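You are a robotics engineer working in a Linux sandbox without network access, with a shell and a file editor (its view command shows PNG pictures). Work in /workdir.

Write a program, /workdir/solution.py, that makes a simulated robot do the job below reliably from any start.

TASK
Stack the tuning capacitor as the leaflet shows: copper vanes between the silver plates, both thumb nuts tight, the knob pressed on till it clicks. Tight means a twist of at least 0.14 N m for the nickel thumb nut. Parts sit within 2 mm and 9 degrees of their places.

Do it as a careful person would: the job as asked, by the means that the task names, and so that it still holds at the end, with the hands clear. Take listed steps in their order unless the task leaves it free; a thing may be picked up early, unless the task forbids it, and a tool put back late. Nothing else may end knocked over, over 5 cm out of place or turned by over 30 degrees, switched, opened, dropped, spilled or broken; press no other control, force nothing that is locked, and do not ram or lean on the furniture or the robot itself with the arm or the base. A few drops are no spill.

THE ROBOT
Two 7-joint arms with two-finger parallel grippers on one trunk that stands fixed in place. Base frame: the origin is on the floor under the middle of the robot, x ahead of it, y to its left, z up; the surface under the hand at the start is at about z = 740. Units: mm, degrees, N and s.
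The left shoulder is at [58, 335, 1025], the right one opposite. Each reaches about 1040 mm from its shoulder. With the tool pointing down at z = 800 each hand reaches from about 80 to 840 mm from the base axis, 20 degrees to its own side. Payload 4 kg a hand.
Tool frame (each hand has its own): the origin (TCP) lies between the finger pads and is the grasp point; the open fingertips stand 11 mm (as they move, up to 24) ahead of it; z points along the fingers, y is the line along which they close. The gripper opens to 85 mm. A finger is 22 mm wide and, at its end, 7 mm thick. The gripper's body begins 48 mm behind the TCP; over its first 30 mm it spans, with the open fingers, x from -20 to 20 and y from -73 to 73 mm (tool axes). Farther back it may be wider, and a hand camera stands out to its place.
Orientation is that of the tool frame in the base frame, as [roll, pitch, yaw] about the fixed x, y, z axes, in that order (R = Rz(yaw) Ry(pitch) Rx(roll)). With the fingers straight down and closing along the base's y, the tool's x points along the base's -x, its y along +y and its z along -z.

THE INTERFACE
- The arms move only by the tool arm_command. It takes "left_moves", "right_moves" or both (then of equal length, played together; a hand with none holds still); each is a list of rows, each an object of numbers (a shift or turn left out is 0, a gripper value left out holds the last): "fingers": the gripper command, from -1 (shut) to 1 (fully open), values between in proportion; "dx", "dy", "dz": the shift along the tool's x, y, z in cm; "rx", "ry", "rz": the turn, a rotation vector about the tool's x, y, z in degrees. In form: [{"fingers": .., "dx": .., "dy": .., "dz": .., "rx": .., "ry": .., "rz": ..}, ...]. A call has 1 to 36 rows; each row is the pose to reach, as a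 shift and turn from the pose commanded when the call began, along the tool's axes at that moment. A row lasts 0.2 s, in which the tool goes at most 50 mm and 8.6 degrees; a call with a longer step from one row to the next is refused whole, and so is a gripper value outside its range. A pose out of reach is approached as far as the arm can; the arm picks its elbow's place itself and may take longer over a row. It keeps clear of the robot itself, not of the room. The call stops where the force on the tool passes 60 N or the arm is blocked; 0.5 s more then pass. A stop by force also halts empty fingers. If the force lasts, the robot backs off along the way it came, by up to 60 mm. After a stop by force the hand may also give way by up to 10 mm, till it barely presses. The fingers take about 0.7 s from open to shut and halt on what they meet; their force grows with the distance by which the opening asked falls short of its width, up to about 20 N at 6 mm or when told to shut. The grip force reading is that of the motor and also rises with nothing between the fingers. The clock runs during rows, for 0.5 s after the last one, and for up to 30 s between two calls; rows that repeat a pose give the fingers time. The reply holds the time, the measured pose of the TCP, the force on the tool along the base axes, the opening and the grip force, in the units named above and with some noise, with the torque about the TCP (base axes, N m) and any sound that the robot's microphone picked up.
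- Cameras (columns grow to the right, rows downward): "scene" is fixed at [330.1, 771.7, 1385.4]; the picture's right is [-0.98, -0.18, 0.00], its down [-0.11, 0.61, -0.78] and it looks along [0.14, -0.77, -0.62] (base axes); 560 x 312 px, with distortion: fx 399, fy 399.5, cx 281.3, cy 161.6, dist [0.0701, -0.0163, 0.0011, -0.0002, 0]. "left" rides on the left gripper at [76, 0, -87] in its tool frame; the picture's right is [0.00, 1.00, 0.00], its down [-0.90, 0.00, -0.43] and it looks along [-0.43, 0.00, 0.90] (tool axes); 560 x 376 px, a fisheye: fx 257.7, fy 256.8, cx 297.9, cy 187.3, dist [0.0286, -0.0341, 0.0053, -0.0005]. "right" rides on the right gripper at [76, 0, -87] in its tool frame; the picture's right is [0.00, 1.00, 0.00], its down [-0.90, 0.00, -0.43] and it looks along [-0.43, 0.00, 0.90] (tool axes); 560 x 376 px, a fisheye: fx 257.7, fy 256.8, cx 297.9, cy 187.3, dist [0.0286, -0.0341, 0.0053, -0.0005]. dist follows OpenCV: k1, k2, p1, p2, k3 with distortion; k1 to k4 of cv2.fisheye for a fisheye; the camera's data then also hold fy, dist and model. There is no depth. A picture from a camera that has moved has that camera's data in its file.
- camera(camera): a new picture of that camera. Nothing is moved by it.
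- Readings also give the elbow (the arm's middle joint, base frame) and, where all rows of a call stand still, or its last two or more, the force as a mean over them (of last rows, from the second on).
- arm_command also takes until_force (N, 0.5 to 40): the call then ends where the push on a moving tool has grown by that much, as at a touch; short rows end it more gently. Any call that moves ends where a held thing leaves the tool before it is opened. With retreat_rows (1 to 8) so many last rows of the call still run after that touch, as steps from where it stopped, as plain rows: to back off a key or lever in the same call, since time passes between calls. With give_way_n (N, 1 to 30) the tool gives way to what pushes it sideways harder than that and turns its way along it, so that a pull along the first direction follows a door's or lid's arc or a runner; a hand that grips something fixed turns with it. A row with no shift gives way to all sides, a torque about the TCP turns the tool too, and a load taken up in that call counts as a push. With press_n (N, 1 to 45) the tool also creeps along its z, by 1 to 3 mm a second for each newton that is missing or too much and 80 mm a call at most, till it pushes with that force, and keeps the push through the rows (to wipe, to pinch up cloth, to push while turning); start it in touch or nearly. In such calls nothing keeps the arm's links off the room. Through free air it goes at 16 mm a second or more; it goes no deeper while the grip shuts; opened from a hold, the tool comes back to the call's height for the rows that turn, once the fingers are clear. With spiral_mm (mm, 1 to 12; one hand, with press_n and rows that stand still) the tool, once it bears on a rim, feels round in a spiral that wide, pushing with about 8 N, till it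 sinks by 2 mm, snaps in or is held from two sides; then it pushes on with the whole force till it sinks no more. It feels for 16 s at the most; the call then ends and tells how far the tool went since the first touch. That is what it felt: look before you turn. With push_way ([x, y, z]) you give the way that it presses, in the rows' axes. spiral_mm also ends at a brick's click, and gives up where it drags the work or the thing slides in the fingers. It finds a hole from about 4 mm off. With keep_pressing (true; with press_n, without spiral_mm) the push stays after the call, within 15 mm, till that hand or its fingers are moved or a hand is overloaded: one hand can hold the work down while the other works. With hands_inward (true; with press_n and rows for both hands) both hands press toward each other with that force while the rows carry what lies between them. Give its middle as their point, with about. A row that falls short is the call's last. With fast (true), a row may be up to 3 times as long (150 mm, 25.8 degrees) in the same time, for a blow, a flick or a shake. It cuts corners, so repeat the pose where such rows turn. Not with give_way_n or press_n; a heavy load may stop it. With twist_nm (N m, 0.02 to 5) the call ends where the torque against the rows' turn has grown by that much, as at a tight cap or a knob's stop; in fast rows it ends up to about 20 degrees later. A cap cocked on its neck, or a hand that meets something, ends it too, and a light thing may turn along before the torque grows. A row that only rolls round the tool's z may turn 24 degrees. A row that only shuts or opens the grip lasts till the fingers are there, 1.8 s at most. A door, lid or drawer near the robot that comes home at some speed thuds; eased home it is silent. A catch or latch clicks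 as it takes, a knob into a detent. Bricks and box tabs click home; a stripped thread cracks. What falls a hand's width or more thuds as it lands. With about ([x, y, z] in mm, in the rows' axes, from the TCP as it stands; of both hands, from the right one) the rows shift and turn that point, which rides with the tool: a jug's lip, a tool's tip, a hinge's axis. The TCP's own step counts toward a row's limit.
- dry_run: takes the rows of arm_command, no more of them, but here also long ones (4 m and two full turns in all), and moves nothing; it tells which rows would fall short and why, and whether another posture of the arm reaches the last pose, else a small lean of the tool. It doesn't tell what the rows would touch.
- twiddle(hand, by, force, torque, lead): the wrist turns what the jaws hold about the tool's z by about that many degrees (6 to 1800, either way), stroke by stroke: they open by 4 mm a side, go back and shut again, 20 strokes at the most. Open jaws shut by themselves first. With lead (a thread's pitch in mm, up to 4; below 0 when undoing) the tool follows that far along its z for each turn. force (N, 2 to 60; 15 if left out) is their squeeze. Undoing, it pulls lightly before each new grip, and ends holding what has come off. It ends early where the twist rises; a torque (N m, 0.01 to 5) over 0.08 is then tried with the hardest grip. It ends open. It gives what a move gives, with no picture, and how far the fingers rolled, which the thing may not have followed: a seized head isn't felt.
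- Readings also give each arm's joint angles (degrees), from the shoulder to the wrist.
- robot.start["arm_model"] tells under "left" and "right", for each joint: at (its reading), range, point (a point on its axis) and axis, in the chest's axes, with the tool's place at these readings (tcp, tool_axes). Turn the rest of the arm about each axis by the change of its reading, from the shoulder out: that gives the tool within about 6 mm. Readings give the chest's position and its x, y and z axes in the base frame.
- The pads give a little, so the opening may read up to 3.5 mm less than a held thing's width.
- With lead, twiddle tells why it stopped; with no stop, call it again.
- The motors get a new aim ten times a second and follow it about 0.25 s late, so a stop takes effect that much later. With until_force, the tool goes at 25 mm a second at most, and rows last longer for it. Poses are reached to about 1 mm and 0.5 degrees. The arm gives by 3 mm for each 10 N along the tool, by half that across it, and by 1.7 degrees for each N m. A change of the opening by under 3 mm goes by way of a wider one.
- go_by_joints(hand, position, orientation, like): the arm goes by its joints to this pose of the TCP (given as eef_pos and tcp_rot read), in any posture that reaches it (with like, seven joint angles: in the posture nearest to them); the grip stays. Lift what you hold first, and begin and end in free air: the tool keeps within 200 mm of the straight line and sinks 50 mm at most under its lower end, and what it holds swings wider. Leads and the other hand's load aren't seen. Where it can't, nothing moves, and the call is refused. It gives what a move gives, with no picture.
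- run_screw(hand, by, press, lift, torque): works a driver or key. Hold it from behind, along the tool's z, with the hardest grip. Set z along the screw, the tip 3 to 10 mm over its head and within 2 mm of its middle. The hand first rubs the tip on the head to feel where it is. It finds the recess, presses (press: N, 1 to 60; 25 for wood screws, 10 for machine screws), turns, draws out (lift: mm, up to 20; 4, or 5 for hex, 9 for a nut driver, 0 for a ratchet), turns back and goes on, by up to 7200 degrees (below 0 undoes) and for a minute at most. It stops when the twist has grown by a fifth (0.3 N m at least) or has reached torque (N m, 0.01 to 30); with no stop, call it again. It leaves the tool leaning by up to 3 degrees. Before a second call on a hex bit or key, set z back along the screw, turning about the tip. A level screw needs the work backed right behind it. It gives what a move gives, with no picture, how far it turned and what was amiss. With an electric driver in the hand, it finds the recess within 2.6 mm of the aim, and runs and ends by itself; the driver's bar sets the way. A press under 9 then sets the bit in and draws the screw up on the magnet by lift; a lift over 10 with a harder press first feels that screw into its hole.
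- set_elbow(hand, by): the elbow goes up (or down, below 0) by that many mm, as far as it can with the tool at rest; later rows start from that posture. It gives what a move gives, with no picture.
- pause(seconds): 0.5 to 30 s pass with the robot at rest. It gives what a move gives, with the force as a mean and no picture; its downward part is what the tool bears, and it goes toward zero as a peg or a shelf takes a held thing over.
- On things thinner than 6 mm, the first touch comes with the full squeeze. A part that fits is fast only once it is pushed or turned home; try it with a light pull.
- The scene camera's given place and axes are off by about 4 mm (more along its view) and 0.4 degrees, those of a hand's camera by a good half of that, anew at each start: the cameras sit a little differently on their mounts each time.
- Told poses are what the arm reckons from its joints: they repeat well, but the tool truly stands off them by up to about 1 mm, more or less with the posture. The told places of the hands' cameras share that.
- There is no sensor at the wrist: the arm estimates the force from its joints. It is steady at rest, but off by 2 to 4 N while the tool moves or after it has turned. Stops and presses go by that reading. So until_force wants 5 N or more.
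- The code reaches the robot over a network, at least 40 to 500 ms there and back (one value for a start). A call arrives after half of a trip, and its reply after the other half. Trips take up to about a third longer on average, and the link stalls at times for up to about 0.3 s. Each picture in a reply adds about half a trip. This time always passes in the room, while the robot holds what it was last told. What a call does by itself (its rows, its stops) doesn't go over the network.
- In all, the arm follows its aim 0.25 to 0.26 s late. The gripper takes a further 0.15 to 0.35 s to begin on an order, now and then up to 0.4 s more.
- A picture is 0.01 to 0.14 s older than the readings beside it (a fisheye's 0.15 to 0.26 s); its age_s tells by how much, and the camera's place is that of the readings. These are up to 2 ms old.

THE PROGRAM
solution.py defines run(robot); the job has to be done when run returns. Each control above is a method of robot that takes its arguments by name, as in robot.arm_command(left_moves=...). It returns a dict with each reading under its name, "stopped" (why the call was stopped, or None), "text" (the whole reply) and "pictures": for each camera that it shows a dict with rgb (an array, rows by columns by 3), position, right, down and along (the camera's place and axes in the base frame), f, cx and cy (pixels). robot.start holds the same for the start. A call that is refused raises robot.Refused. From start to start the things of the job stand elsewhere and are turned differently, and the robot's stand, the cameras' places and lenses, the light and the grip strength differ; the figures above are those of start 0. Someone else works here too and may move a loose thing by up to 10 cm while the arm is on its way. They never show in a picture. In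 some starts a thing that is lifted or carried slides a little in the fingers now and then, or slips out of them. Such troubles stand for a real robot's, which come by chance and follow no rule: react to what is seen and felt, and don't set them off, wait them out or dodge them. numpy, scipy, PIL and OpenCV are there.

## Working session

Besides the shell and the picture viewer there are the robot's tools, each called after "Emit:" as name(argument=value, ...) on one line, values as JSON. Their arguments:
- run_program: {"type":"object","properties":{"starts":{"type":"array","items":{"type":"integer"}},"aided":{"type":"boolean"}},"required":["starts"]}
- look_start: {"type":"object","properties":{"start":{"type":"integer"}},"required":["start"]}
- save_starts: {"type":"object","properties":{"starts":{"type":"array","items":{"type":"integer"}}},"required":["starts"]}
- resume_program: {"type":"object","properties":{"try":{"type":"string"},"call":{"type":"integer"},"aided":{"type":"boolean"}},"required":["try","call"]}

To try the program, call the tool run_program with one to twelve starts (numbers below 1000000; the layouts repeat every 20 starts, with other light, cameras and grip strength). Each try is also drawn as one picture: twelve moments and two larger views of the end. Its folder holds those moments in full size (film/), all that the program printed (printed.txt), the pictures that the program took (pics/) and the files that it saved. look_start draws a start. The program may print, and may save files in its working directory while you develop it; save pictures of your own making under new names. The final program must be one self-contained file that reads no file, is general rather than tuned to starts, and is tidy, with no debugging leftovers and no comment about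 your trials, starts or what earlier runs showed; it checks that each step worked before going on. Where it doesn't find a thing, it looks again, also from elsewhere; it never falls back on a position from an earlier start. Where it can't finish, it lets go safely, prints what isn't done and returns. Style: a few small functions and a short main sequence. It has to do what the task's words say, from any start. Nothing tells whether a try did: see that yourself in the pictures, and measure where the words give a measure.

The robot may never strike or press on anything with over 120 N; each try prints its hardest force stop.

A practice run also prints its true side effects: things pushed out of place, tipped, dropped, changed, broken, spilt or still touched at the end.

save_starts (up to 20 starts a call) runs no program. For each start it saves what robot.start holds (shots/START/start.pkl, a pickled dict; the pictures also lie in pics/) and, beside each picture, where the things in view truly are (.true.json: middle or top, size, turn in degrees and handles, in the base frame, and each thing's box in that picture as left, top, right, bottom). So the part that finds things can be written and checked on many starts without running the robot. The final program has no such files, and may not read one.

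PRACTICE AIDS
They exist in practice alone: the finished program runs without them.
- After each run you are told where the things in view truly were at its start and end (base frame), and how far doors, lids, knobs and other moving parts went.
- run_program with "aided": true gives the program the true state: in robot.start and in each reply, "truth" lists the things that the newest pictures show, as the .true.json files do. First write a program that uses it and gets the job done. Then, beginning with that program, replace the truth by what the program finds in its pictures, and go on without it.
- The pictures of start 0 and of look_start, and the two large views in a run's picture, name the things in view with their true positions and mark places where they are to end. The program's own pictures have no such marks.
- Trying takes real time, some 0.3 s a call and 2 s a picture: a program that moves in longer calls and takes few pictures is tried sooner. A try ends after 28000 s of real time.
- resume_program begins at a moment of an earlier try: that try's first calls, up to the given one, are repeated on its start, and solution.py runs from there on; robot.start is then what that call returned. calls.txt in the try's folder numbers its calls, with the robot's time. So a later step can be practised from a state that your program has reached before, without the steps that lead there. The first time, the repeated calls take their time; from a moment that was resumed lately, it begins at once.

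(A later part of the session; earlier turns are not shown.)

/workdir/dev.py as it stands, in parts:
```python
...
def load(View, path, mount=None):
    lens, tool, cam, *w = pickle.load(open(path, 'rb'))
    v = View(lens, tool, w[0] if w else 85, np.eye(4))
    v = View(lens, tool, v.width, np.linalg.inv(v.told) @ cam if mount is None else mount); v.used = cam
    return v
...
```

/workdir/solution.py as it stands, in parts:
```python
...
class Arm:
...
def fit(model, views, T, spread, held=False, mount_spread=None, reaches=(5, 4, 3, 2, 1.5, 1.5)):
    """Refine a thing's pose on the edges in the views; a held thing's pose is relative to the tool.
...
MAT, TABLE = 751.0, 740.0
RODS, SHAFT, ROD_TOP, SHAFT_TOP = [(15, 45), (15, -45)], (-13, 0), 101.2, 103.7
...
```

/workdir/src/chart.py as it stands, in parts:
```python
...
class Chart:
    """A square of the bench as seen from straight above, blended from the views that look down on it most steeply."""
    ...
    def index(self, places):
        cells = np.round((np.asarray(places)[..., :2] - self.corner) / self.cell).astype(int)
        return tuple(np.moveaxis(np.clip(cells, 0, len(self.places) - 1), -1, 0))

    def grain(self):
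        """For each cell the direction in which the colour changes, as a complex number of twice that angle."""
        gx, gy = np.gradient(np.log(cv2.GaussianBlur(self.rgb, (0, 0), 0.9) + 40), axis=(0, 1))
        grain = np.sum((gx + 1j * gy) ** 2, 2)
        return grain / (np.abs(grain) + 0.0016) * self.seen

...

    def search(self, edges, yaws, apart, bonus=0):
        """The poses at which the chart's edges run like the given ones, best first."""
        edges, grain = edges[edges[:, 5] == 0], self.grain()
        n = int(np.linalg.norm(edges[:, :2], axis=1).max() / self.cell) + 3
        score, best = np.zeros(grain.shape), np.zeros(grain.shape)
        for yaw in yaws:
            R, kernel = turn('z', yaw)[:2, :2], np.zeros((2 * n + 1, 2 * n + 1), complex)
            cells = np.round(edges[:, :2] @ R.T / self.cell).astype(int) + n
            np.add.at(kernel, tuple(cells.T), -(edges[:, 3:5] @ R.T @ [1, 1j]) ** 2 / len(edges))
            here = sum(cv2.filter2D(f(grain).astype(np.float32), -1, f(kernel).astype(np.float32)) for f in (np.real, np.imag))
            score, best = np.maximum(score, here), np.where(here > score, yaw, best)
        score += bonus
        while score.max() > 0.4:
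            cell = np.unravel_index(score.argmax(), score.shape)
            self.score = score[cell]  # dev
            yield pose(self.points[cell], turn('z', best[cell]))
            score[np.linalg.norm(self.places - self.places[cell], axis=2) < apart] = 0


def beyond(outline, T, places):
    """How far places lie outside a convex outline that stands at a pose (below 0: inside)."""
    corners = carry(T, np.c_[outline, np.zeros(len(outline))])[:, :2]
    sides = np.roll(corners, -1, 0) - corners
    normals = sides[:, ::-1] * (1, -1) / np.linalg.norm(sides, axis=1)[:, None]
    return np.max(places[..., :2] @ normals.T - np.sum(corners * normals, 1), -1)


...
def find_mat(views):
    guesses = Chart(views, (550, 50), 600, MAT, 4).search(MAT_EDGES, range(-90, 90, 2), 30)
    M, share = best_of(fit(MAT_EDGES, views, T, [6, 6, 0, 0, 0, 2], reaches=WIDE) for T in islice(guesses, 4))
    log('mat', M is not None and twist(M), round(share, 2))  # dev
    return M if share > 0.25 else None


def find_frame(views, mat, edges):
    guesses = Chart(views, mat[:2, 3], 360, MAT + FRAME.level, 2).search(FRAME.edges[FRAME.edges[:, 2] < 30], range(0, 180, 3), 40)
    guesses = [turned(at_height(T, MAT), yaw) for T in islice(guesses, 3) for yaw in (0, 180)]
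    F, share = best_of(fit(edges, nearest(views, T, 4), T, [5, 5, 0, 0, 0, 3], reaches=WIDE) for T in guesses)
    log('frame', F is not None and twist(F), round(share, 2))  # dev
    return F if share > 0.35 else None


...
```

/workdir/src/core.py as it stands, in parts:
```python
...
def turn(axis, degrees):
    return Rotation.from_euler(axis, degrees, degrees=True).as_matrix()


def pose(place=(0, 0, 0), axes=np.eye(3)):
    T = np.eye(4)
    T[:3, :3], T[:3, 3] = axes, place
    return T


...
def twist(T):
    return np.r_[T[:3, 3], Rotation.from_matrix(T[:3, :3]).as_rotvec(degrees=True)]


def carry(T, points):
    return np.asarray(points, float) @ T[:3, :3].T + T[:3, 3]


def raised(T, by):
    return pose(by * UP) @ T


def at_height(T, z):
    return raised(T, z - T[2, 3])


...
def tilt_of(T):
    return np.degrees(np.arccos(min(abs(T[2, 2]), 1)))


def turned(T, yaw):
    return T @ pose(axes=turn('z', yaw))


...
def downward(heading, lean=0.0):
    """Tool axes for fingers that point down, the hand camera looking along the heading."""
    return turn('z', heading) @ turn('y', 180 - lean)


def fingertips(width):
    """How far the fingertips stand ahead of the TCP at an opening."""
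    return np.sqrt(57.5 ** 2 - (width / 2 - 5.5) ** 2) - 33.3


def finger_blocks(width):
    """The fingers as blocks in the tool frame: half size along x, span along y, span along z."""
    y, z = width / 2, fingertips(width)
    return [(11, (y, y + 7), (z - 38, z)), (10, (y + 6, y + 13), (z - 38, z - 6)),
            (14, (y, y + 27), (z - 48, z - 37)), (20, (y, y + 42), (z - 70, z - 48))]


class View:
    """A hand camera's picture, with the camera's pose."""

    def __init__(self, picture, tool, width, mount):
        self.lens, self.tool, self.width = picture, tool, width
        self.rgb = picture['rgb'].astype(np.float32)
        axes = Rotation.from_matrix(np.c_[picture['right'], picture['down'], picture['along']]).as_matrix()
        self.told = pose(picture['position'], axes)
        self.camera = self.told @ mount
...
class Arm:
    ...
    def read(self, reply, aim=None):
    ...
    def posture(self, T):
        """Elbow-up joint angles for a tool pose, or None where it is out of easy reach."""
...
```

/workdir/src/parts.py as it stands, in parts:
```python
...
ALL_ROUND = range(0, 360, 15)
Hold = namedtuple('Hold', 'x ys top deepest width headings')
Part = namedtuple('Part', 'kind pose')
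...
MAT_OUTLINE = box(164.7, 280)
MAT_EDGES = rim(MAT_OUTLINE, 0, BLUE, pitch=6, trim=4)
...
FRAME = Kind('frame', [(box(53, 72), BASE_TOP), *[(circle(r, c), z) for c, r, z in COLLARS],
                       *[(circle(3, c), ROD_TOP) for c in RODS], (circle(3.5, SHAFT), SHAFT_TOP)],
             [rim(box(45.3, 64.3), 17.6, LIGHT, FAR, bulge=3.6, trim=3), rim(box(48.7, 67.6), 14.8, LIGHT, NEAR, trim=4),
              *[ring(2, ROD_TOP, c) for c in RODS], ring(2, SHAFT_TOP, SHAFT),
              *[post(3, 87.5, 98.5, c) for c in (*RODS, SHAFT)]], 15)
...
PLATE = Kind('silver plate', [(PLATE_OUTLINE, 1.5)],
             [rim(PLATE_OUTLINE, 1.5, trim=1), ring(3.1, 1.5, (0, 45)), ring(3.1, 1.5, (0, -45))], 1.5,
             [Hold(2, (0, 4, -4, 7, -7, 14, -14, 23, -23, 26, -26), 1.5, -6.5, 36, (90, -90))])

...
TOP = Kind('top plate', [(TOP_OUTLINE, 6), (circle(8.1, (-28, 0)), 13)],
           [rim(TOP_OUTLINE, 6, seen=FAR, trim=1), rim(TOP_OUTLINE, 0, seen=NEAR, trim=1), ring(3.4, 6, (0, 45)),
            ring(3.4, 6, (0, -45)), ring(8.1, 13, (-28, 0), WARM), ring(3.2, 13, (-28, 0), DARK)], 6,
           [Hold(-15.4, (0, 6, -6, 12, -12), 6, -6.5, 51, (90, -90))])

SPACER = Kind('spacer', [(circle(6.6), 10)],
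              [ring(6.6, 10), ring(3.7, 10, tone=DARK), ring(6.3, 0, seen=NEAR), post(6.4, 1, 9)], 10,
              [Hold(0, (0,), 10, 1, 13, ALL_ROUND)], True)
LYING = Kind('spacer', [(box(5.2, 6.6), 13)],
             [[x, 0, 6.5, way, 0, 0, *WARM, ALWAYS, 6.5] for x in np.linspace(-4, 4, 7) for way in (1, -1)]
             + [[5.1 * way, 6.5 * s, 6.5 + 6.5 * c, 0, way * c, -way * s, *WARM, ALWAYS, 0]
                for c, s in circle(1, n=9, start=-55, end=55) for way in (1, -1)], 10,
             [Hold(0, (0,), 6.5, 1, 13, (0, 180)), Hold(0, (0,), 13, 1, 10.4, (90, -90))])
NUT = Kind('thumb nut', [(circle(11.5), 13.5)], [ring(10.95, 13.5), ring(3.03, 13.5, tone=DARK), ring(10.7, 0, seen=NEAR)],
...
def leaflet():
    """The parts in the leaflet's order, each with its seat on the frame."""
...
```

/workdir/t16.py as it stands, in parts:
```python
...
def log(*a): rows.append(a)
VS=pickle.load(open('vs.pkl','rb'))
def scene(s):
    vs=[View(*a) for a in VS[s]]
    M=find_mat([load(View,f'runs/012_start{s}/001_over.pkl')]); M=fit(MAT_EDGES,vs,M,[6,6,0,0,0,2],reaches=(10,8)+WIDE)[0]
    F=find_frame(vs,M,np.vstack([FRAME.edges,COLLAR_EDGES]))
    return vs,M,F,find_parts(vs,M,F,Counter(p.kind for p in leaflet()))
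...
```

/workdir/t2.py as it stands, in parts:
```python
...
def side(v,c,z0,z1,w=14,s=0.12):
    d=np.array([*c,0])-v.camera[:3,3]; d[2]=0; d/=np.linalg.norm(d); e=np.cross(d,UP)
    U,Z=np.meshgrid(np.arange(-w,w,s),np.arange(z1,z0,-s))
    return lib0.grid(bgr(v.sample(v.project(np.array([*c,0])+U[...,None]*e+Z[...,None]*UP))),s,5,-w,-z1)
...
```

```bash
cd /workdir && cat > src/plan.py <<'E'


# ---------------------------------------------------------------- choosing a hold

PLAY, TRAVEL = 8, 905.0
BODY = [((-20, 20), (-45, 45), (-78, -48)), ((-57, 45), (-40, 40), (-130, -86)), ((45, 97), (-30, 30), (-115, -82))]

Plan = namedtuple('Plan', 'cost arm grip width overlap goal drop')


@lru_cache(None)
def gripper_points(width):
    """Points all over the gripper as it shuts on a width."""
    blocks = BODY + [((-half, half), side * np.array(ys), zs)
                     for w in (width, width + PLAY) for half, ys, zs in finger_blocks(w) for side in (1, -1)]
    grids = [np.meshgrid(*[np.linspace(a, b, int(abs(b - a) / 5) + 2) for a, b in (xs, ys)], np.linspace(*zs, 3))
             for xs, ys, zs in blocks]
    return np.vstack([np.stack(grid, -1).reshape(-1, 3) for grid in grids])


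def disc(radius):
    return cv2.getStructuringElement(cv2.MORPH_ELLIPSE, (2 * radius + 1, 2 * radius + 1))


class Relief:
    """How high things stand on the bench: what a chart shows on the mat is taken to be as high as a rail."""

    def __init__(self, views, mat, things):
        self.chart = chart = Chart(views, mat[:2, 3], 400, RAIL)
        self.off_mat = beyond(MAT_OUTLINE, mat, chart.places)
        marked = (self.off_mat < -5) & chart.seen & (chart.blue < 0.45 * np.median(chart.blue[self.off_mat < 0]))
        known = cv2.dilate(self.draw(things), disc(5)) > 0
        rails = cv2.morphologyEx(np.uint8(marked & ~known), cv2.MORPH_OPEN, disc(1)) > 0
        self.ground = np.select([rails, self.off_mat < 0], [RAIL, MAT], TABLE).astype(np.float32)
        self.spare = ~(rails | known) & (self.off_mat < -5)

    def draw(self, things):
        heights = np.zeros(self.off_mat.shape, np.float32)
        tops = [carry(P, np.c_[outline, np.full(len(outline), z)]) for kind, P in things for outline, z in kind.solids]
        for top in sorted(tops, key=lambda top: top[:, 2].max()):
            cv2.fillPoly(heights, [np.int32(np.column_stack(self.chart.index(top)[::-1]))], top[:, 2].max())
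        return heights

    def stand(self, things):
        """Put these things on the ground; near them and far off the mat the gripper is better not put."""
        self.heights = cv2.dilate(np.maximum(self.ground, self.draw(things)), disc(1))
        self.wary = np.maximum(cv2.GaussianBlur(cv2.dilate(self.heights, disc(3)), (0, 0), 1.5),
                               TABLE + np.minimum(2 * (self.off_mat - 18), 90))

    def clearance(self, T, width):
        """How far the gripper must rise from a pose to be clear, and how crowded it is then."""
        points = carry(T, gripper_points(width))
        cells = self.chart.index(points)
        rise = max(0.0, np.max(self.heights[cells] + 0.6 - points[:, 2]))
        return rise, np.sqrt(np.clip(self.wary[cells] - points[:, 2] - rise, 0, 10).sum()) / 25

    def free_spots(self, radius):
        room = cv2.distanceTransform(np.uint8(self.spare & (self.heights < MAT + 1)), cv2.DIST_L2, 5)
        for _ in range(3):
            cell = np.unravel_index(room.argmax(), room.shape)
            if room[cell] > radius:
                yield pose([*self.chart.places[cell], MAT])
            room[np.linalg.norm(self.chart.places - self.chart.places[cell], axis=2) < 100] = 0


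def strain(arm, T):
    """How awkward a tool pose and the way down to it are for an arm."""
    postures = [arm.posture(T), arm.posture(at_height(T, TRAVEL))]
    if any(q is None for q in postures):
        return np.inf
    return 0.01 * tilt_of(T) + 0.01 * sum(max(0, 35 - q[3], q[3] - 130) + max(0, abs(q[6]) - 150) for q in postures)


def holds(arms, relief, part):
    """All the ways to take a part where it lies, best first."""
    plans = []
    for hold, lean in product(part.kind.holds, (0, 10, -10, 20, -20)):
        dip = np.sin(np.radians(lean))
        for y, aside, heading in product(hold.ys, (0, 5, -5) if hold.width < 20 else (0,), hold.headings):
            grip = pose([hold.x, y, hold.deepest + 11 * abs(dip)], turn('z', heading)) @ pose([aside, 0, 0], downward(0, lean))
            grip = grip @ pose([0, 0, -fingertips(hold.width)])
            strains = [strain(arm, part.pose @ grip) + 0.4 * arms.index(arm) for arm in arms]
            if min(strains) < np.inf:
                rise, crowd = relief.clearance(part.pose @ grip, hold.width)
                overlap = hold.top - hold.deepest - rise - 11 * abs(dip) + aside * dip
                cost = 6 / max(overlap, 0.1) + crowd + 0.03 * abs(aside) + 0.005 * abs(y)
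                plans += [Plan(cost + extra, arm, raised(grip, rise), hold.width, overlap, None, 0)
                          for arm, extra in zip(arms, strains) if extra < np.inf and overlap > 0.5]
    return sorted(plans, key=lambda plan: plan.cost)


def best_plan(takes, relief, goals, most_drop):
    """Of the ways to take a part, the one that also brings it best to one of the goals, or a little above it."""
    best = Plan(np.inf, None, None, 0, 0, None, 0)
    for take in takes[:80]:
        for goal in goals:
            cost = take.cost + (strain(take.arm, goal @ take.grip) if take.cost < best.cost else np.inf)
            if cost < best.cost:
                drop, crowd = relief.clearance(goal @ take.grip, take.width)
                cost += 0.03 * drop + 0.5 * crowd
                if drop <= most_drop and cost < best.cost:
                    best = take._replace(cost=cost, goal=goal, drop=drop)
    return best


def tip_under(kind):
    """The height of the tip that a kind of part goes over first."""
    return SHAFT_TOP if kind in (VANE, TOP, KNOB) else ROD_TOP


def plan_seating(arms, relief, part, S):
    if part.kind is LYING:
        return best_plan([], relief, [], 0)
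    goals = [turned(S, yaw) for yaw in ALL_ROUND] if part.kind.round else [S]
    most_drop = max(MAT + tip_under(part.kind) - 10 - S[2, 3], 1)
    return best_plan(holds(arms, relief, part), relief, goals, most_drop)


def plan_move(arms, relief, part, S, direct):
    """A plan to lay a part where it can be taken better: a plate along its rails, a spacer on its end, or to a free spot."""
    kind, P = part
    takes, spots = holds(arms, relief, part), list(relief.free_spots(kind.radius + 10))
    choices = []
    if kind is PLATE:
        shifted = [P @ pose([0, y, 0]) for y in (17, -17)]
        choices.append(([Q for Q in shifted if plan_seating(arms, relief, Part(kind, Q), S).overlap > direct.overlap + 2], 1))
    if kind is LYING:
        tipped = [pose([0, 0, 7.8], turn('y', angle)) @ pose([0, 0, -6.5]) for angle in (62, -62)]
        choices.append(([turned(spot, yaw) @ T for spot in spots for yaw in range(0, 360, 30) for T in tipped], 0.5))
    if direct.arm is None:
        choices.append(([turned(spot, yaw) for spot in spots for yaw in range(0, 360, 30)], 1 + 7 * (kind in (PLATE, TOP))))
    plans = (best_plan(takes, relief, goals, most_drop) for goals, most_drop in choices)
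    return next((plan for plan in plans if plan.arm), None)
E
cat > t18.py <<'E'
from t16 import *
exec(open('src/plan.py').read())
import types
st=pickle.load(open('shots/0/start.pkl','rb'))
rb=types.SimpleNamespace(start=st); L,R=Arm(rb,'left'),Arm(rb,'right')
SC=pickle.load(open('sc.pkl','rb')); K=[PLATE,VANE,TOP,KNOB,NUT,SPACER,LYING]
def desc(p,P):
    if p is None or p.arm is None: return 'NONE'
    def hl(T): return f"h{np.degrees(np.arctan2(-T[1,0],-T[0,0])):.0f}/l{np.degrees(np.arcsin(-T[2,0])):.0f}"
    return f"{p.arm.side[0]} c{p.cost:.1f} w{p.width} ov{p.overlap:.1f} at{carry(p.grip,[0,0,fingertips(p.width)])[:2].round()} {hl(P@p.grip)}>{hl(p.goal@p.grip)} drop{p.drop:.1f}"
if __name__=='__main__':
 for s in map(int,sys.argv[2:]):
    M,F,parts=SC[s]; parts=[Part(K[i],P) for i,P in parts]; vs=[View(*a) for a in VS[s]]
    rel=Relief(vs,M,[(FRAME,F)]+parts); stack=[]; t=time.time(); print('start',s)
    for kind,seat in leaflet():
        part=min((p for p in parts if p.kind.name==kind.name),key=lambda p:np.linalg.norm(p.pose[:2,3]-F[:2,3])); parts=[p for p in parts if p is not part]
        rel.stand([(FRAME,F)]+parts+stack); S=F@(raised(seat,5.5) if kind is NUT else seat)
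        if not stack: cv2.imwrite('v/p1.png',np.clip((rel.heights[::-1,::-1]-735)*7,0,255)[150:650,50:750])
        txt=''; odd=False
        for i in range(3):
            p=plan_seating([L,R],rel,part,S)
            if p.overlap>=3.5: break
            m=plan_move([L,R],rel,part,S,p); txt+='MOVE '+desc(m,part.pose)+' | '; odd|=kind is not PLATE or m is None
            if m is None: break
            part=Part(SPACER,pose([*m.goal[:2,3],MAT])) if tilt_of(m.goal)>40 else Part(part.kind,m.goal)
        if sys.argv[1]=='all' or odd or p.cost>2.6 or p.arm is R or p.overlap<6: print(' ',kind.name[:6],part.pose[:3,3].round(),txt,desc(p,part.pose))
        stack.append(Part(kind,F@seat))
    print('  t',round(time.time()-t))
E
python t18.py all 2
```

```text
start 2
  silver [463. 297. 760.] MOVE l c6.7 w36 ov0.9 at[2. 0.] h90/l0>h90/l0 drop0.0 |  l c1.7 w36 ov6.1 at[  2. -23.] h90/l10>h90/l10 drop6.1
  spacer [466. 183. 751.]  l c0.9 w13 ov9.0 at[0. 0.] h60/l0>h60/l0 drop0.0
  spacer [545. -23. 751.]  l c0.9 w13 ov9.0 at[0. 0.] h-0/l0>h120/l0 drop0.0
  copper [ 486. -120.  751.]  l c0.7 w19 ov8.9 at[0. 0.] h75/l0>h75/l0 drop0.0
  silver [393. 263. 760.] MOVE l c2.4 w36 ov3.2 at[ 2. 14.] h90/l20>h90/l20 drop0.0 |  l c2.0 w36 ov4.2 at[  2. -23.] h90/l20>h90/l20 drop3.4
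  spacer [577. -10. 751.]  l c0.9 w13 ov9.0 at[0. 0.] h-0/l0>h90/l0 drop0.0
  spacer [525. -53. 751.]  l c0.8 w13 ov9.0 at[0. 0.] h-0/l0>h120/l0 drop0.0
  copper [ 398. -120.  751.]  l c0.7 w19 ov8.9 at[0. 0.] h75/l0>h75/l0 drop0.0
  silver [533. 262. 760.] MOVE l c2.4 w36 ov3.2 at[ 2. 14.] h90/l20>h90/l20 drop0.0 |  l c1.3 w36 ov8.0 at[ 2. 23.] h90/l0>h90/l0 drop7.3
  spacer [272. 205. 751.]  l c1.2 w13 ov7.1 at[0. 0.] h150/l10>h165/l10 drop0.0
  spacer [239. -71. 740.]  l c2.6 w13 ov9.0 at[5. 0.] h-0/l0>h75/l0 drop0.0
  copper [ 310. -119.  751.]  l c0.7 w19 ov8.9 at[0. 0.] h75/l0>h75/l0 drop0.0
  silver [323. 297. 760.] MOVE l c2.1 w36 ov4.2 at[ 2. -7.] h90/l20>h90/l20 drop0.0 |  l c1.3 w36 ov8.0 at[  2. -23.] h90/l0>h90/l0 drop3.4
  spacer [339.  41. 751.] MOVE r c5.3 w13 ov2.7 at[-5.  0.] h17/l10>h120/l-52 drop0.0 |  l c0.8 w13 ov9.0 at[0. 0.] h-0/l0>h120/l0 drop0.0
  spacer [339.  41. 751.] MOVE r c8.0 w13 ov2.7 at[-5.  0.] h59/l10>h120/l-52 drop0.0 |  l c0.8 w13 ov9.0 at[0. 0.] h-0/l0>h-0/l0 drop0.0
  top pl [586. 100. 760.]  l c0.7 w51 ov12.5 at[-15. -12.] h81/l0>h90/l0 drop0.0
  thumb  [363. -27. 751.]  l c0.5 w22 ov11.0 at[0. 0.] h-0/l0>h15/l0 drop0.0
  thumb  [307. -27. 751.]  l c0.5 w22 ov11.0 at[0. 0.] h-0/l0>h-0/l0 drop0.0
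  knob [465. -33. 751.]  l c0.5 w30 ov12.0 at[0. 0.] h30/l0>h30/l0 drop0.0
  t 5[ WARN:0@0.883] global loadsave.cpp:1063 imwrite_ Unsupported depth image for selected encoder is fallbacked to CV_8U.
```

View /workdir/v/p1.png

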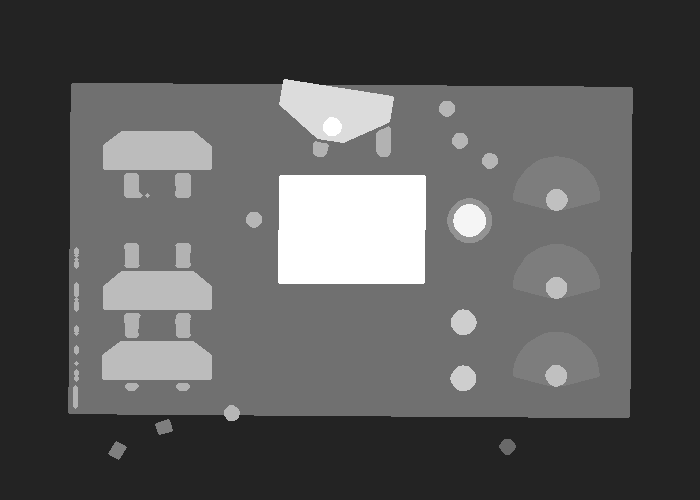

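```bash
cd /workdir && python - <<'E'
s=open('src/plan.py').read()
s=s.replace('''"""How high things stand on the bench: what a chart shows on the mat is taken to be as high as a rail."""''','''"""How high things stand on the bench: the table, the mat, the wooden rails on it and the known things."""''')
s=s.replace('''        marked = (self.off_mat < -5) & chart.seen & (chart.blue < 0.45 * np.median(chart.blue[self.off_mat < 0]))
        known = cv2.dilate(self.draw(things), disc(5)) > 0
        rails = cv2.morphologyEx(np.uint8(marked & ~known), cv2.MORPH_OPEN, disc(1)) > 0
''','''        wood = (self.off_mat < -5) & (chart.blue < np.median(chart.blue[self.off_mat < 0]) - 0.27)
        known = cv2.dilate(self.draw(things), disc(3)) > 0
        rails = cv2.morphologyEx(np.uint8(wood & ~known), cv2.MORPH_OPEN, disc(1)) > 0
''')
s=s.replace("    return 0.01 * tilt_of(T) + 0.01 * sum(max(0, 35 - q[3], q[3] - 130) + max(0, abs(q[6]) - 150) for q in postures)","    return 0.01 * (tilt_of(T) + sum(max(0, 35 - q[3], q[3] - 130) + (q[6] / 100) ** 4 for q in postures))")
open('src/plan.py','w').write(s)
E
cat > t17.py <<'E'
from t16 import *
C={0:(435,85),6:(485,85),7:(435,35),9:(541,137),10:(535,35),11:(428,42),12:(435,35),14:(485,135),15:(435,35),16:(485,85),17:(435,-15),18:(635,85)}
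for s in VS:
    ov=[load(View,f'runs/012_start{s}/001_over.pkl')]; vs=[View(*a) for a in VS[s]]
    g=list(islice(Chart(ov,(550,50),600,MAT,4).search(MAT_EDGES,range(-90,90,2),30),2))
    M=find_mat(ov); c=np.r_[C.get(s,(435,85)),0]
    M1,k1=fit(MAT_EDGES,vs,M,[6,6,0,0,0,2],reaches=(10,8)+WIDE)
    ch=Chart(vs,M[:2,3],400,RAIL); m=np.median(ch.blue[beyond(MAT_OUTLINE,M1,ch.places)<0])
    print(s,[twist(T)[[0,1,5]]-c for T in g],twist(M)[[0,1,5]]-c,twist(M1)[[0,1,5]]-c,round(k1,2),round(m,2),ch.blue[ch.index(carry(M1,[[0,221,0],[-75,169,0]]))])
E
python t17.py
```

```text
2 [array([-1.,  1.,  0.]), array([ 19., 565.,   0.])] [-1.3   1.5  -0.25] [-0.09  1.4  -0.42] 0.5 0.1 [-0.19 -0.19]
3 [array([ 3., -3.,  0.]), array([ 19., 557.,   0.])] [ 2.24 -0.48 -0.2 ] [-0.49 -0.83 -0.01] 0.74 0.08 [-0.19 -0.18]
6 [array([1., 5., 0.]), array([ 17., 565.,   0.])] [ 1.7   1.35 -0.02] [-0.67 -0.55 -0.01] 0.63 0.13 [-0.18 -0.18]
9 [array([1., 5., 0.]), array([ 1., 41., -2.])] [-0.67  2.46 -0.75] [-1.82  0.37 -0.56] 0.62 0.11 [-0.18 -0.17]
10 [array([-1., -1.,  0.]), array([ 15., 615.,   0.])] [-2.86 -3.46  0.1 ] [-0.71 -0.64 -0.01] 0.64 0.12 [-0.18 -0.18]
13 [array([3., 1., 0.]), array([ 19., 565.,   0.])] [-0.65  1.33 -0.1 ] [-0.53 -0.41 -0.1 ] 0.58 0.13 [-0.16 -0.16]
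14 [array([-3.,  3.,  0.]), array([-3., 39.,  0.])] [-0.44 -0.54  0.13] [-0.6   1.04  0.03] 0.64 0.16 [-0.14 -0.15]
15 [array([3., 3., 0.]), array([ 19., 615.,   0.])] [ 0.52  4.86 -0.15] [-0.64  1.16  0.03] 0.58 0.09 [-0.2 -0.2]
16 [array([1., 1., 0.]), array([ 17., 565.,   0.])] [-1.82  4.49 -0.18] [-0.31 -1.08  0.04] 0.56 0.13 [-0.16 -0.15]
18 [array([-45.,   1.,   0.]), array([ 15., 565.,   0.])] [1.09 1.14 0.07] [-0.84  1.53 -0.02] 0.56 0.12 [-0.18 -0.17]
```

```bash
cd /workdir && python - <<'E'
s=open('src/plan.py').read()
s=s.replace("- 0.27)","- 0.21)")
open('src/plan.py','w').write(s)
s=open('src/chart.py').read()
s=s.replace('''    def grain(self):
        """For each cell the direction in which the colour changes, as a complex number of twice that angle."""
        gx, gy = np.gradient(np.log(cv2.GaussianBlur(self.rgb, (0, 0), 0.9) + 40), axis=(0, 1))
''','''    def grain(self, image):
        """For each cell the direction in which an image changes, as a complex number of twice that angle."""
        gx, gy = np.gradient(np.atleast_3d(cv2.GaussianBlur(image, (0, 0), 0.9)), axis=(0, 1))
''')
s=s.replace('''    def search(self, edges, yaws, apart, bonus=0):
        """The poses at which the chart's edges run like the given ones, best first."""
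        edges, grain = edges[edges[:, 5] == 0], self.grain()
''','''    def search(self, edges, yaws, apart, bonus=0, image=None):
        """The poses at which the chart's edges run like the given ones, best first."""
        edges, grain = edges[edges[:, 5] == 0], self.grain(np.log(self.rgb + 40) if image is None else image)
''')
s=s.replace('''    guesses = Chart(views, (550, 50), 600, MAT, 4).search(MAT_EDGES, range(-90, 90, 2), 30)
''','''    chart = Chart(views, (550, 50), 600, MAT, 4)
    guesses = chart.search(MAT_EDGES, range(-90, 90, 2), 30, image=2 * chart.blue)
''')
open('src/chart.py','w').write(s)
E
cat > t17.py <<'E'
from t16 import *
for s in VS:
    ov=[load(View,f'runs/012_start{s}/001_over.pkl')]; c=Chart(ov,(550,50),600,MAT,4)
    print(s,[(twist(T)[[0,1,5]].round().tolist(),round(float(c.score),2)) for T in islice(c.search(MAT_EDGES,range(-90,90,2),30,image=2*c.blue),2)])
E
python t17.py; python t16.py | grep -v truth | cut -c1-80;  python t18.py odd 2 3 6 9 10 13 14 15 16 18 2>/dev/null
```

```text
2 [([434.0, 86.0, 0.0], 0.7), ([434.0, 54.0, 0.0], 0.45)]
3 [([438.0, 86.0, 0.0], 0.76), ([438.0, 54.0, 0.0], 0.5)]
6 [([486.0, 90.0, 0.0], 0.76), ([486.0, 58.0, 0.0], 0.51)]
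9 [([542.0, 142.0, 0.0], 0.8), ([542.0, 110.0, 0.0], 0.56)]
10 [([534.0, 34.0, 0.0], 0.82), ([582.0, -550.0, 0.0], 0.62)]
13 [([434.0, 86.0, 0.0], 0.71), ([438.0, 38.0, 0.0], 0.44)]
14 [([482.0, 138.0, 0.0], 0.75), ([486.0, 106.0, 0.0], 0.52)]
15 [([438.0, 38.0, 0.0], 0.71), ([482.0, -550.0, 0.0], 0.5)]
16 [([486.0, 86.0, 0.0], 0.75), ([486.0, 38.0, 0.0], 0.47)]
18 [([634.0, 86.0, 0.0], 0.55), ([594.0, 86.0, 0.0], 0.42)]
2 7 mat 0.95 frame 0.7 [4, 3, 1, 1, 2, 6, 2] rej 0 min 0.76 minscore 0.97 [0.26,
3 7 mat 1.0 frame 0.8 [4, 3, 1, 1, 2, 8, 0] rej 0 min 0.78 minscore 1.12 []
6 7 mat 0.64 frame 0.7 [4, 3, 1, 1, 2, 7, 1] rej 0 min 0.77 minscore 1.22 [0.23]
9 7 mat 0.97 frame 0.81 [4, 3, 1, 1, 2, 6, 2] rej 0 min 0.77 minscore 0.99 [0.3,
10 7 mat 0.54 frame 0.8 [4, 3, 1, 1, 2, 7, 1] rej 0 min 0.81 minscore 0.98 [0.18
13 7 mat 0.6 frame 0.74 [4, 3, 1, 1, 2, 8, 0] rej 0 min 0.74 minscore 1.18 []
start 2
  spacer [550. 181. 751.] MOVE r c5.4 w13 ov2.7 at[-5.  0.] h17/l10>h150/l-52 drop0.0 |  l c0.8 w13 ov9.0 at[0. 0.] h165/l0>h120/l0 drop0.0
  spacer [550. 181. 751.] MOVE r c7.9 w13 ov2.7 at[-5.  0.] h59/l10>h150/l-52 drop0.0 |  l c0.8 w13 ov9.0 at[0. 0.] h165/l0>h180/l0 drop0.0
  t 4
start 3
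  top pl [569.  85. 760.] MOVE NONE |  NONE
  t 3
start 6
  spacer [603. -51. 751.] MOVE l c5.4 w13 ov2.7 at[-5.  0.] h141/l10>h-150/l-52 drop0.0 |  l c0.8 w13 ov9.0 at[0. 0.] h150/l0>h-135/l0 drop0.0
  top pl [619.  85. 760.] MOVE NONE |  NONE
  t 4
start 9
  spacer [645.   9. 751.] MOVE l c4.6 w13 ov2.7 at[ 5. -0.] h-8/l10>h90/l-52 drop0.0 |  l c0.8 w13 ov9.0 at[0. 0.] h150/l0>h119/l0 drop0.0
  spacer [344. 270. 740.]  l c2.7 w13 ov6.2 at[ 5. -0.] h180/l10>h104/l10 drop0.0
  spacer [446. 103. 751.] MOVE l c6.1 w13 ov2.7 at[-5.  0.] h-178/l-10>h30/l52 drop0.0 |  l c0.8 w13 ov9.0 at[0. 0.] h150/l0>h179/l0 drop0.0
  top pl [674. 137. 760.] MOVE NONE |  NONE
  t 4
start 10
  spacer [652. 130. 751.] MOVE r c7.2 w13 ov2.7 at[-5.  0.] h80/l10>h150/l-52 drop0.0 |  l c0.8 w13 ov9.0 at[0. 0.] h165/l0>h135/l0 drop0.0
  top pl [669.  35. 760.] MOVE NONE |  NONE
  t 3
start 13
  spacer [ 235. -150.  740.]  l c2.9 w13 ov6.2 at[ 5. -0.] h180/l10>h137/l10 drop0.0
  t 3
start 14
  spacer [602.  -1. 751.] MOVE l c3.6 w13 ov2.7 at[-5.  0.] h178/l10>h-120/l-52 drop0.0 |  l c0.9 w13 ov9.0 at[0. 0.] h150/l0>h-150/l0 drop0.0
  top pl [619. 135. 760.] MOVE NONE |  NONE
  t 4
start 15
  spacer [238.  80. 740.]  l c2.8 w13 ov9.0 at[ 5. -0.] h180/l0>h120/l0 drop0.0
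  spacer [ 236. -152.  740.]  l c2.9 w13 ov6.2 at[ 5. -0.] h180/l10>h90/l10 drop0.0
  spacer [538. -94. 751.] MOVE l c5.4 w10.4 ov1.4 at[0. 5.] h-152/l0>h150/l0 drop0.0 | MOVE l c3.0 w13 ov2.7 at[-5.  0.] h60/l10>h60/l-52 drop0.0 |  l c0.8 w13 ov9.0 at[0. 0.] h135/l0>h165/l0 drop0.0
  top pl [569.  35. 760.] MOVE NONE |  NONE
  t 4
start 16
  spacer [289. 169. 740.]  l c2.7 w13 ov6.2 at[ 5. -0.] h180/l10>h127/l10 drop0.0
  spacer [611. -69. 751.] MOVE l c6.3 w13 ov2.7 at[-5.  0.] h69/l10>h-150/l-52 drop0.0 |  l c0.8 w13 ov9.0 at[0. 0.] h150/l0>h97/l0 drop0.0
  spacer [611. -69. 751.] MOVE l c5.3 w13 ov2.7 at[-5.  0.] h8/l10>h-150/l-52 drop0.0 |  l c0.8 w13 ov9.0 at[0. 0.] h150/l0>h142/l0 drop0.0
  t 4
start 18
  spacer [732. 176. 751.] MOVE l c4.8 w10.4 ov1.4 at[-0. -5.] h121/l0>h150/l0 drop0.0 | MOVE l c3.0 w13 ov2.7 at[-5.  0.] h60/l10>h90/l-52 drop0.0 |  l c0.9 w13 ov9.0 at[0. 0.] h165/l0>h137/l0 drop0.0
  copper [ 686. -120.  751.]  r c1.1 w19 ov8.9 at[0. 0.] h-165/l0>h122/l0 drop0.0
  t 3Traceback (most recent call last):
  File "/workdir/t16.py", line 21, in <module>
    rows.clear(); t=time.time(); vs,M,F,parts=scene(s)
                                              ~~~~~^^^
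  File "/workdir/t16.py", line 17, in scene
    return vs,M,F,find_parts(vs,M,F,Counter(p.kind for p in leaflet()))
                  ~~~~~~~~~~^^^^^^^^^^^^^^^^^^^^^^^^^^^^^^^^^^^^^^^^^^^
  File "<string>", line 152, in find_parts
  File "<string>", line 60, in beyond
  File "<string>", line 41, in carry
TypeError: 'NoneType' object is not subscriptable
```

```bash
cd /workdir && python - <<'E'
s=open('src/core.py').read()
old=s[s.index("    return [(11, (y, y + 7)"):s.index("class View")]
s=s.replace(old,'''    return [(11, (y, y + 7), (z - 38, z)), (10, (y + 6, y + 13), (z - 38, z - 6)),
            (14, (y, y + 27), (z - 46, z - 37)), (14, (y, y + 31), (z - 56, z - 45)), (20, (y, y / 2 + 49), (z - 72, z - 52))]


''')
open('src/core.py','w').write(s)
s=open('src/chart.py').read()
old=s[s.index("    guesses = chart.search(MAT_EDGES"):s.index("def find_frame")]
s=s.replace(old,'''    return next(chart.search(MAT_EDGES, range(-90, 90, 2), 30, image=2 * chart.blue), None)


''')
open('src/chart.py','w').write(s)
s=open('src/parts.py').read()
s=s.replace("[Hold(-15.4, (0, 6, -6, 12, -12), 6, -6.5, 51, (90, -90))])","[Hold(-15.4, (0, 6, -6, 12, -12), 6, -6.5, 51, (90, -90)), Hold(-28, (0,), 13, 6.8, 16.2, ALL_ROUND)])")
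s=s.replace("[Hold(0, (0,), 6.5, 1, 13, (0, 180)), Hold(0, (0,), 13, 1, 10.4, (90, -90))])","""[Hold(0, (0,), 6.5, 1, 13, (0, 180)), Hold(0, (0,), 11, 1, 11, (90, -90)),
              Hold(0, (0,), 7, 1, 13, (60, 75, 105, 120, -60, -75, -105, -120))])""")
open('src/parts.py','w').write(s)
s=open('src/plan.py').read()
s=s.replace("BODY = [((-20, 20), (-45, 45), (-78, -48)), ((-57, 45), (-40, 40), (-130, -86)), ((45, 97), (-30, 30), (-115, -82))]",
"""BODY = [((-20, 20), (-67, 67), (-90, -48)), ((-38, 38), (-38, 38), (-130, -78)),
        ((-57, -28), (-30, 30), (-130, -86)), ((38, 97), (-30, 30), (-115, -82))]""")
s=s.replace("    if any(q is None for q in postures):","    if T[2, 0] < -0.5 or any(q is None for q in postures):")
s=s.replace("(0, 5, -5) if hold.width < 20","(0, 5, -5, 8, -8) if hold.width < 15")
s=s.replace("0.03 * abs(aside)","0.008 * aside ** 2")
s=s.replace('''    if kind is PLATE:
        shifted = [P @ pose([0, y, 0]) for y in (17, -17)]
''','''    if kind in (PLATE, TOP):
        shifted = [P @ pose(way) for way in ([(0, 17, 0), (0, -17, 0)] if kind is PLATE else [(14, 0, 0), (-14, 0, 0)])]
''')
s=s.replace("[pose([0, 0, 7.8], turn('y', angle)) @ pose([0, 0, -6.5]) for angle in (62, -62)]","[pose([0, 0, 8], turn('y', angle)) @ pose([0, 0, -6.5]) for angle in (56, -56)]")
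s+='''

def plan_for(arms, relief, part, S):
    """The next thing to do with a part: (plan, whether it brings the part to its seat)."""
    direct, hold = plan_seating(arms, relief, part, S), part.kind.holds[0]
    move = plan_move(arms, relief, part, S, direct) if direct.overlap < 0.55 * (hold.top - hold.deepest) else None
    return (move, False) if move else (direct, True)


def laid(kind, goal):
    """A part as it comes to rest when let go at a goal."""
    if kind is LYING and tilt_of(goal) > 40:
        middle = carry(goal, [0, 0, 6.5]) - 7 * np.sign(goal[2, 0]) * goal[:3, 0]
        return Part(SPACER, pose([*middle[:2], MAT]))
    return Part(kind, goal)
'''
open('src/plan.py','w').write(s)
s=open('t18.py').read()
old=s[s.index("            p=plan_seating"):s.index("        if sys.argv[1]")]
s=s.replace(old,'''            p,final=plan_for([L,R],rel,part,S)
            if final: break
            txt+=f'{part.pose[:2,3].round()} MOVE '+desc(p,part.pose)+' | '; odd|=kind is not PLATE or p.overlap<6
            part=laid(part.kind,p.goal)
''').replace("part.pose[:3,3].round(),txt,desc(p,part.pose))","txt or part.pose[:3,3].round(),desc(p,part.pose)[:60])").replace("p.cost>2.6 or p.arm is R","p.cost>3").replace("if not stack: cv2","if 0: cv2")
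open('t18.py','w').write(s)
E
python t16.py | grep -v truth | cut -c1-50 | tr '\n' ';'; echo;  python t18.py odd 2 3 9 13 15 18
```

```text
2 8 mat 0.69 frame False [4, 3, 1, 1, 2, 6, 2] rej;3 9 mat 0.8 frame False [4, 3, 1, 1, 2, 8, 0] rej ;6 8 mat 0.7 frame False [4, 3, 1, 1, 2, 7, 1] rej ;9 8 mat 0.82 frame False [4, 3, 1, 1, 2, 6, 2] rej;10 8 mat 0.81 frame False [4, 3, 1, 1, 2, 7, 1] re;13 8 mat 0.74 frame False [4, 3, 1, 1, 2, 8, 0] re;14 9 mat 0.73 frame False [4, 3, 1, 1, 2, 7, 1] re;15 9 mat 0.82 frame False [4, 3, 1, 1, 2, 7, 1] re;16 9 mat 0.8 frame False [4, 3, 1, 1, 2, 6, 2] rej;18 8 mat 0.71 frame False [4, 3, 1, 1, 2, 7, 1] re;
start 2
  silver [463. 280.] MOVE l c1.8 w36 ov4.2 at[ 2. -4.] h90/l20>h90/l20 drop0.0 |  l c1.4 w36 ov8.0 at[ 2. 26.] h90/l0>h90/l0 drop5.0
  silver [393. 280.] MOVE l c1.8 w36 ov4.2 at[ 2. -4.] h90/l20>h90/l20 drop0.0 |  l c1.3 w36 ov8.0 at[ 2. 26.] h90/l0>h90/l0 drop3.4
  silver [533. 279.] MOVE l c1.8 w36 ov4.2 at[ 2. -4.] h90/l20>h90/l20 drop0.0 |  l c1.1 w36 ov8.0 at[  2. -23.] h90/l0>h90/l0 drop3.4
  spacer [259. 271.] MOVE r c4.0 w13 ov5.0 at[-8.  0.] h17/l-10>h150/l-66 drop0.0 |  l c0.8 w13 ov9.0 at[0. 0.] h165/l0>h120/l0 drop0.0
  spacer [235. 319.] MOVE l c3.8 w11 ov6.2 at[0. 0.] h149/l20>h120/l20 drop0.0 | [337.  45.] MOVE l c0.6 w11 ov10.0 at[0. 0.] h120/l0>h150/l0 drop0.0 | [338. 161.] MOVE l c0.6 w11 ov10.0 at[0. 0.] h150/l0>h150/l0 drop0.0 |  l c0.6 w11 ov10.0 at[0. 0.] h150/l0>h150/l0 drop0.0
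  t 7
start 3
  silver [463. 280.] MOVE l c1.8 w36 ov4.2 at[ 2. -4.] h90/l20>h90/l20 drop0.0 |  l c1.4 w36 ov8.0 at[ 2. 26.] h90/l0>h90/l0 drop5.0
  silver [533. 280.] MOVE l c1.8 w36 ov4.2 at[ 2. -4.] h90/l20>h90/l20 drop0.0 |  l c1.1 w36 ov8.0 at[  2. -23.] h90/l0>h90/l0 drop3.4
  top pl [569.  85.] MOVE l c1.0 w16.2 ov6.2 at[-28.   0.] h150/l0>h150/l0 drop0.0 |  l c0.5 w51 ov12.5 at[-15.   0.] h90/l0>h90/l0 drop0.0
  t 4
start 9
  silver [570. 333.] MOVE l c1.8 w36 ov4.2 at[2. 4.] h-91/l20>h-91/l20 drop0.0 |  l c1.4 w36 ov8.0 at[ 2. 26.] h89/l0>h89/l0 drop5.0
  silver [500. 334.] MOVE l c1.8 w36 ov4.2 at[2. 4.] h-90/l20>h-90/l20 drop0.0 |  l c1.3 w36 ov8.0 at[  2. -26.] h90/l0>h89/l0 drop3.4
  silver [640. 332.] MOVE l c1.8 w36 ov4.2 at[2. 4.] h-91/l20>h-91/l20 drop0.0 |  l c1.1 w36 ov8.0 at[ 2. 23.] h89/l0>h89/l0 drop3.4
  spacer [360.  30.] MOVE l c3.4 w13 ov5.5 at[ 8. -0.] h-6/l0>h-150/l-56 drop0.0 |  l c0.8 w13 ov9.0 at[0. 0.] h150/l0>h119/l0 drop0.0
  spacer [745. 341.] MOVE l c6.4 w13 ov5.0 at[ 8. -0.] h-178/l-10>h60/l-66 drop0.0 |  l c0.8 w13 ov9.0 at[0. 0.] h165/l0>h104/l0 drop0.0
  top pl [674. 137.] MOVE l c1.0 w16.2 ov6.2 at[-28.   0.] h164/l0>h164/l0 drop0.0 |  l c0.5 w51 ov12.5 at[-15.   0.] h89/l0>h89/l0 drop0.0
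  t 4
start 13
  silver [394. 281.] MOVE l c1.8 w36 ov4.2 at[ 2. -4.] h90/l20>h90/l20 drop0.0 |  l c1.4 w36 ov8.0 at[  2. -26.] h-90/l0>h92/l0 drop5.0
  silver [324. 281.] MOVE l c1.9 w36 ov4.2 at[ 2. -4.] h90/l20>h90/l20 drop0.0 |  l c1.4 w36 ov8.0 at[  2. -26.] h-90/l0>h92/l0 drop3.4
  silver [463. 281.] MOVE l c1.8 w36 ov4.2 at[ 2. -4.] h90/l20>h90/l20 drop0.0 |  l c1.1 w36 ov8.0 at[  2. -23.] h-90/l0>h92/l0 drop3.4
  silver [534. 280.] MOVE l c1.8 w36 ov4.2 at[ 2. -4.] h90/l20>h90/l20 drop0.0 |  l c1.1 w36 ov8.0 at[  2. -23.] h-90/l0>h92/l0 drop3.4
  t 4
start 15
  silver [463. 230.] MOVE l c1.8 w36 ov4.2 at[ 2. -4.] h90/l20>h90/l20 drop0.0 |  l c1.4 w36 ov8.0 at[ 2. 26.] h90/l0>h90/l0 drop5.0
  silver [393. 230.] MOVE l c1.8 w36 ov4.2 at[ 2. -4.] h90/l20>h90/l20 drop0.0 |  l c1.2 w36 ov8.0 at[ 2. 26.] h90/l0>h90/l0 drop3.4
  silver [533. 230.] MOVE l c1.8 w36 ov4.2 at[ 2. -4.] h90/l20>h90/l20 drop0.0 |  l c1.1 w36 ov8.0 at[  2. -23.] h90/l0>h90/l0 drop3.4
  silver [323. 230.] MOVE l c1.8 w36 ov4.2 at[ 2. -4.] h90/l20>h90/l20 drop0.0 |  l c1.1 w36 ov8.0 at[  2. -23.] h90/l0>h90/l0 drop3.4
  spacer [480. 328. 740.] NONE
  top pl [569.  35.] MOVE l c1.0 w16.2 ov6.2 at[-28.   0.] h150/l0>h150/l0 drop0.0 |  l c0.5 w51 ov12.5 at[-15.   0.] h90/l0>h90/l0 drop0.0
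  t 4
start 18
  silver [593. 280.] MOVE l c1.8 w36 ov4.2 at[ 2. -4.] h90/l20>h90/l20 drop0.0 |  l c1.3 w36 ov8.0 at[ 2. 26.] h-90/l0>h-163/l0 drop3.4
  spacer [464. 259. 740.] NONE
  silver [663. 280.] MOVE l c1.8 w36 ov4.2 at[ 2. -4.] h90/l20>h90/l20 drop0.0 |  l c1.1 w36 ov8.0 at[  2. -23.] h-90/l0>h-163/l0 drop3.4
  silver [733. 280.] MOVE l c1.9 w36 ov4.2 at[2. 4.] h-90/l20>h-90/l20 drop0.0 |  l c1.1 w36 ov8.0 at[ 2. 23.] h-90/l0>h-163/l0 drop3.4
  t 3
```

```bash
cd /workdir && python - <<'E'
s=open('src/plan.py').read()
s=s.replace('''        choices.append(([Q for Q in shifted if plan_seating(arms, relief, Part(kind, Q), S).overlap > direct.overlap + 2], 1))''',
'''        better = [Q for Q in shifted if plan_seating(arms, relief, Part(kind, Q), S).overlap > direct.overlap + 2]
        choices.append((takes, better, 1))''')
s=s.replace('''        choices.append(([turned(spot, yaw) @ T for spot in spots for yaw in range(0, 360, 30) for T in tipped], 0.5))''',
'''        across = [take for take in takes if abs(take.grip[1, 1]) > 0.99]
        choices.append((across, [spot @ T for spot in spots for T in tipped], 0.5))''')
s=s.replace('''        choices.append(([turned(spot, yaw) for spot in spots for yaw in range(0, 360, 30)], 1 + 7 * (kind in (PLATE, TOP))))
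    plans = (best_plan(takes, relief, goals, most_drop) for goals, most_drop in choices)
''','''        choices.append((takes, spots, 8 if kind in (PLATE, TOP) else 1))
    plans = (best_plan(relief, *choice) for choice in choices)
''')
s=s.replace("    takes, spots = holds(arms, relief, part), list(relief.free_spots(kind.radius + 10))\n    choices = []\n","    takes, choices = holds(arms, relief, part), []\n    spots = [turned(spot, yaw) for spot in relief.free_spots(kind.radius + 10) for yaw in range(0, 360, 30)]\n")
s=s.replace("def best_plan(takes, relief, goals, most_drop)","def best_plan(relief, takes, goals, most_drop)").replace("best_plan([], relief, [], 0)","NO_PLAN").replace("best_plan(holds(arms, relief, part), relief, goals","best_plan(relief, holds(arms, relief, part), goals")
s=s.replace("    best = Plan(np.inf, None, None, 0, 0, None, 0)\n","    best = NO_PLAN\n").replace("goal drop')\n","goal drop')\nNO_PLAN = Plan(np.inf, None, None, 0, 0, None, 0)\n")
open('src/plan.py','w').write(s)
s=open('src/parts.py').read()
s=s.replace("(0, 4, -4, 7, -7, 14","(0, 4, -4, 8, -8, 14")
open('src/parts.py','w').write(s)
E
cat > t17.py <<'E'
from t18 import *
for s,xy in ((15,(480,328)),(18,(464,259))):
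    M,F,parts=SC[s]; parts=[Part(K[i],P) for i,P in parts]; vs=[View(*a) for a in VS[s]]
    rel=Relief(vs,M,[(FRAME,F)]+parts)
    part=min(parts,key=lambda p:np.linalg.norm(p.pose[:2,3]-xy)); rel.stand([(FRAME,F)]+[p for p in parts if p is not part])
    print(twist(M),twist(part.pose),beyond(MAT_OUTLINE,M,part.pose[:3,3]))
    for t in holds([L,R],rel,part)[:3]: print(desc(t._replace(goal=part.pose),part.pose))
    print([T[:3,3] for T in rel.free_spots(20)])
E
python t17.py
```

```text
[434.36  36.14 751.     0.     0.     0.03] [480.18 328.29 740.     0.     0.   118.37] 12.124814861919106
[array([337.36,  41.14, 751.  ]), array([541.36, -88.86, 751.  ]), array([353.36, 140.14, 751.  ])]
[634.16  86.52 751.     0.     0.    -0.02] [463.81 259.35 740.     0.     0.    30.7 ] 5.725018238113535
[array([664.16, 107.52, 751.  ]), array([605.16,   6.52, 751.  ]), array([732.16, 181.52, 751.  ])]
```

```bash
cd /workdir && python - <<'E'
s=open('src/parts.py').read()
s=s.replace("""Hold(0, (0,), 11, 1, 11, (90, -90)),
              Hold(0, (0,), 7, 1, 13, (60, 75, 105, 120, -60, -75, -105, -120))])""","Hold(0, (0,), 11, 1, 11, (90, -90)), Hold(0, (0,), 4, 1, 14, ALL_ROUND)])")
open('src/parts.py','w').write(s)
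s=open('t18.py').read()
s=s.replace("or p.overlap<6\n","or p.overlap<4\n").replace("odd|=kind is not PLATE or","odd|=kind not in (PLATE,TOP) or")
open('t18.py','w').write(s)
E
python t18.py odd 2 6 9 10 14 15 16 18
```

```text
start 2
  spacer [259. 271.] MOVE r c4.0 w13 ov5.0 at[-8.  0.] h17/l-10>h150/l-66 drop0.0 |  l c0.8 w13 ov9.0 at[0. 0.] h165/l0>h120/l0 drop0.0
  spacer [235. 319.] MOVE r c7.1 w13 ov5.5 at[ 8. -0.] h-121/l0>h150/l-56 drop0.0 |  l c0.8 w13 ov9.0 at[0. 0.] h165/l0>h180/l0 drop0.0
  t 5
start 6
  spacer [287.  71.] MOVE l c5.5 w13 ov5.5 at[-8.  0.] h141/l0>h-150/l-56 drop0.0 |  l c0.8 w13 ov9.0 at[0. 0.] h150/l0>h135/l0 drop0.0
  t 4
start 9
  spacer [360.  30.] MOVE l c3.4 w13 ov5.5 at[ 8. -0.] h-6/l0>h-150/l-56 drop0.0 |  l c0.8 w13 ov9.0 at[0. 0.] h150/l0>h119/l0 drop0.0
  spacer [745. 341.] MOVE l c6.4 w13 ov5.0 at[ 8. -0.] h-178/l-10>h60/l-66 drop0.0 |  l c0.8 w13 ov9.0 at[0. 0.] h165/l0>h104/l0 drop0.0
  t 5
start 10
  spacer [ 730. -108.] MOVE r c7.1 w13 ov5.5 at[-8.  0.] h76/l0>h150/l-56 drop0.0 |  l c0.8 w13 ov9.0 at[0. 0.] h165/l0>h135/l0 drop0.0
  t 4
start 14
  spacer [657. 236.] MOVE l c3.0 w13 ov5.5 at[-8.  0.] h179/l0>h-120/l-56 drop0.0 |  l c0.9 w13 ov9.0 at[0. 0.] h150/l0>h-135/l0 drop0.0
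  t 5
start 15
  spacer [480. 328.] MOVE l c3.0 w14 ov3.0 at[ 4. -2.] h-92/l0>h150/l0 drop0.0 | [353. 140.] MOVE l c2.2 w13 ov5.5 at[ 8. -0.] h180/l0>h60/l-56 drop0.0 |  l c0.8 w13 ov9.0 at[0. 0.] h135/l0>h165/l0 drop0.0
  t 5
start 16
  spacer [679. 164.] MOVE l c6.3 w13 ov5.5 at[-8.  0.] h69/l0>h-150/l-56 drop0.0 |  l c0.8 w13 ov9.0 at[0. 0.] h150/l0>h97/l0 drop0.0
  spacer [691.  81.] MOVE l c5.3 w13 ov2.7 at[-5.  0.] h8/l10>h60/l-46 drop0.0 |  l c0.8 w13 ov9.0 at[0. 0.] h150/l0>h142/l0 drop0.0
  t 5
start 18
  spacer [464. 259.] MOVE l c3.2 w14 ov3.0 at[-7.  4.] h-179/l0>h150/l0 drop0.0 | [605.   7.] MOVE l c2.2 w13 ov5.5 at[ 8. -0.] h180/l0>h90/l-56 drop0.0 |  l c0.9 w13 ov9.0 at[0. 0.] h165/l0>h137/l0 drop0.0
  t 4
```

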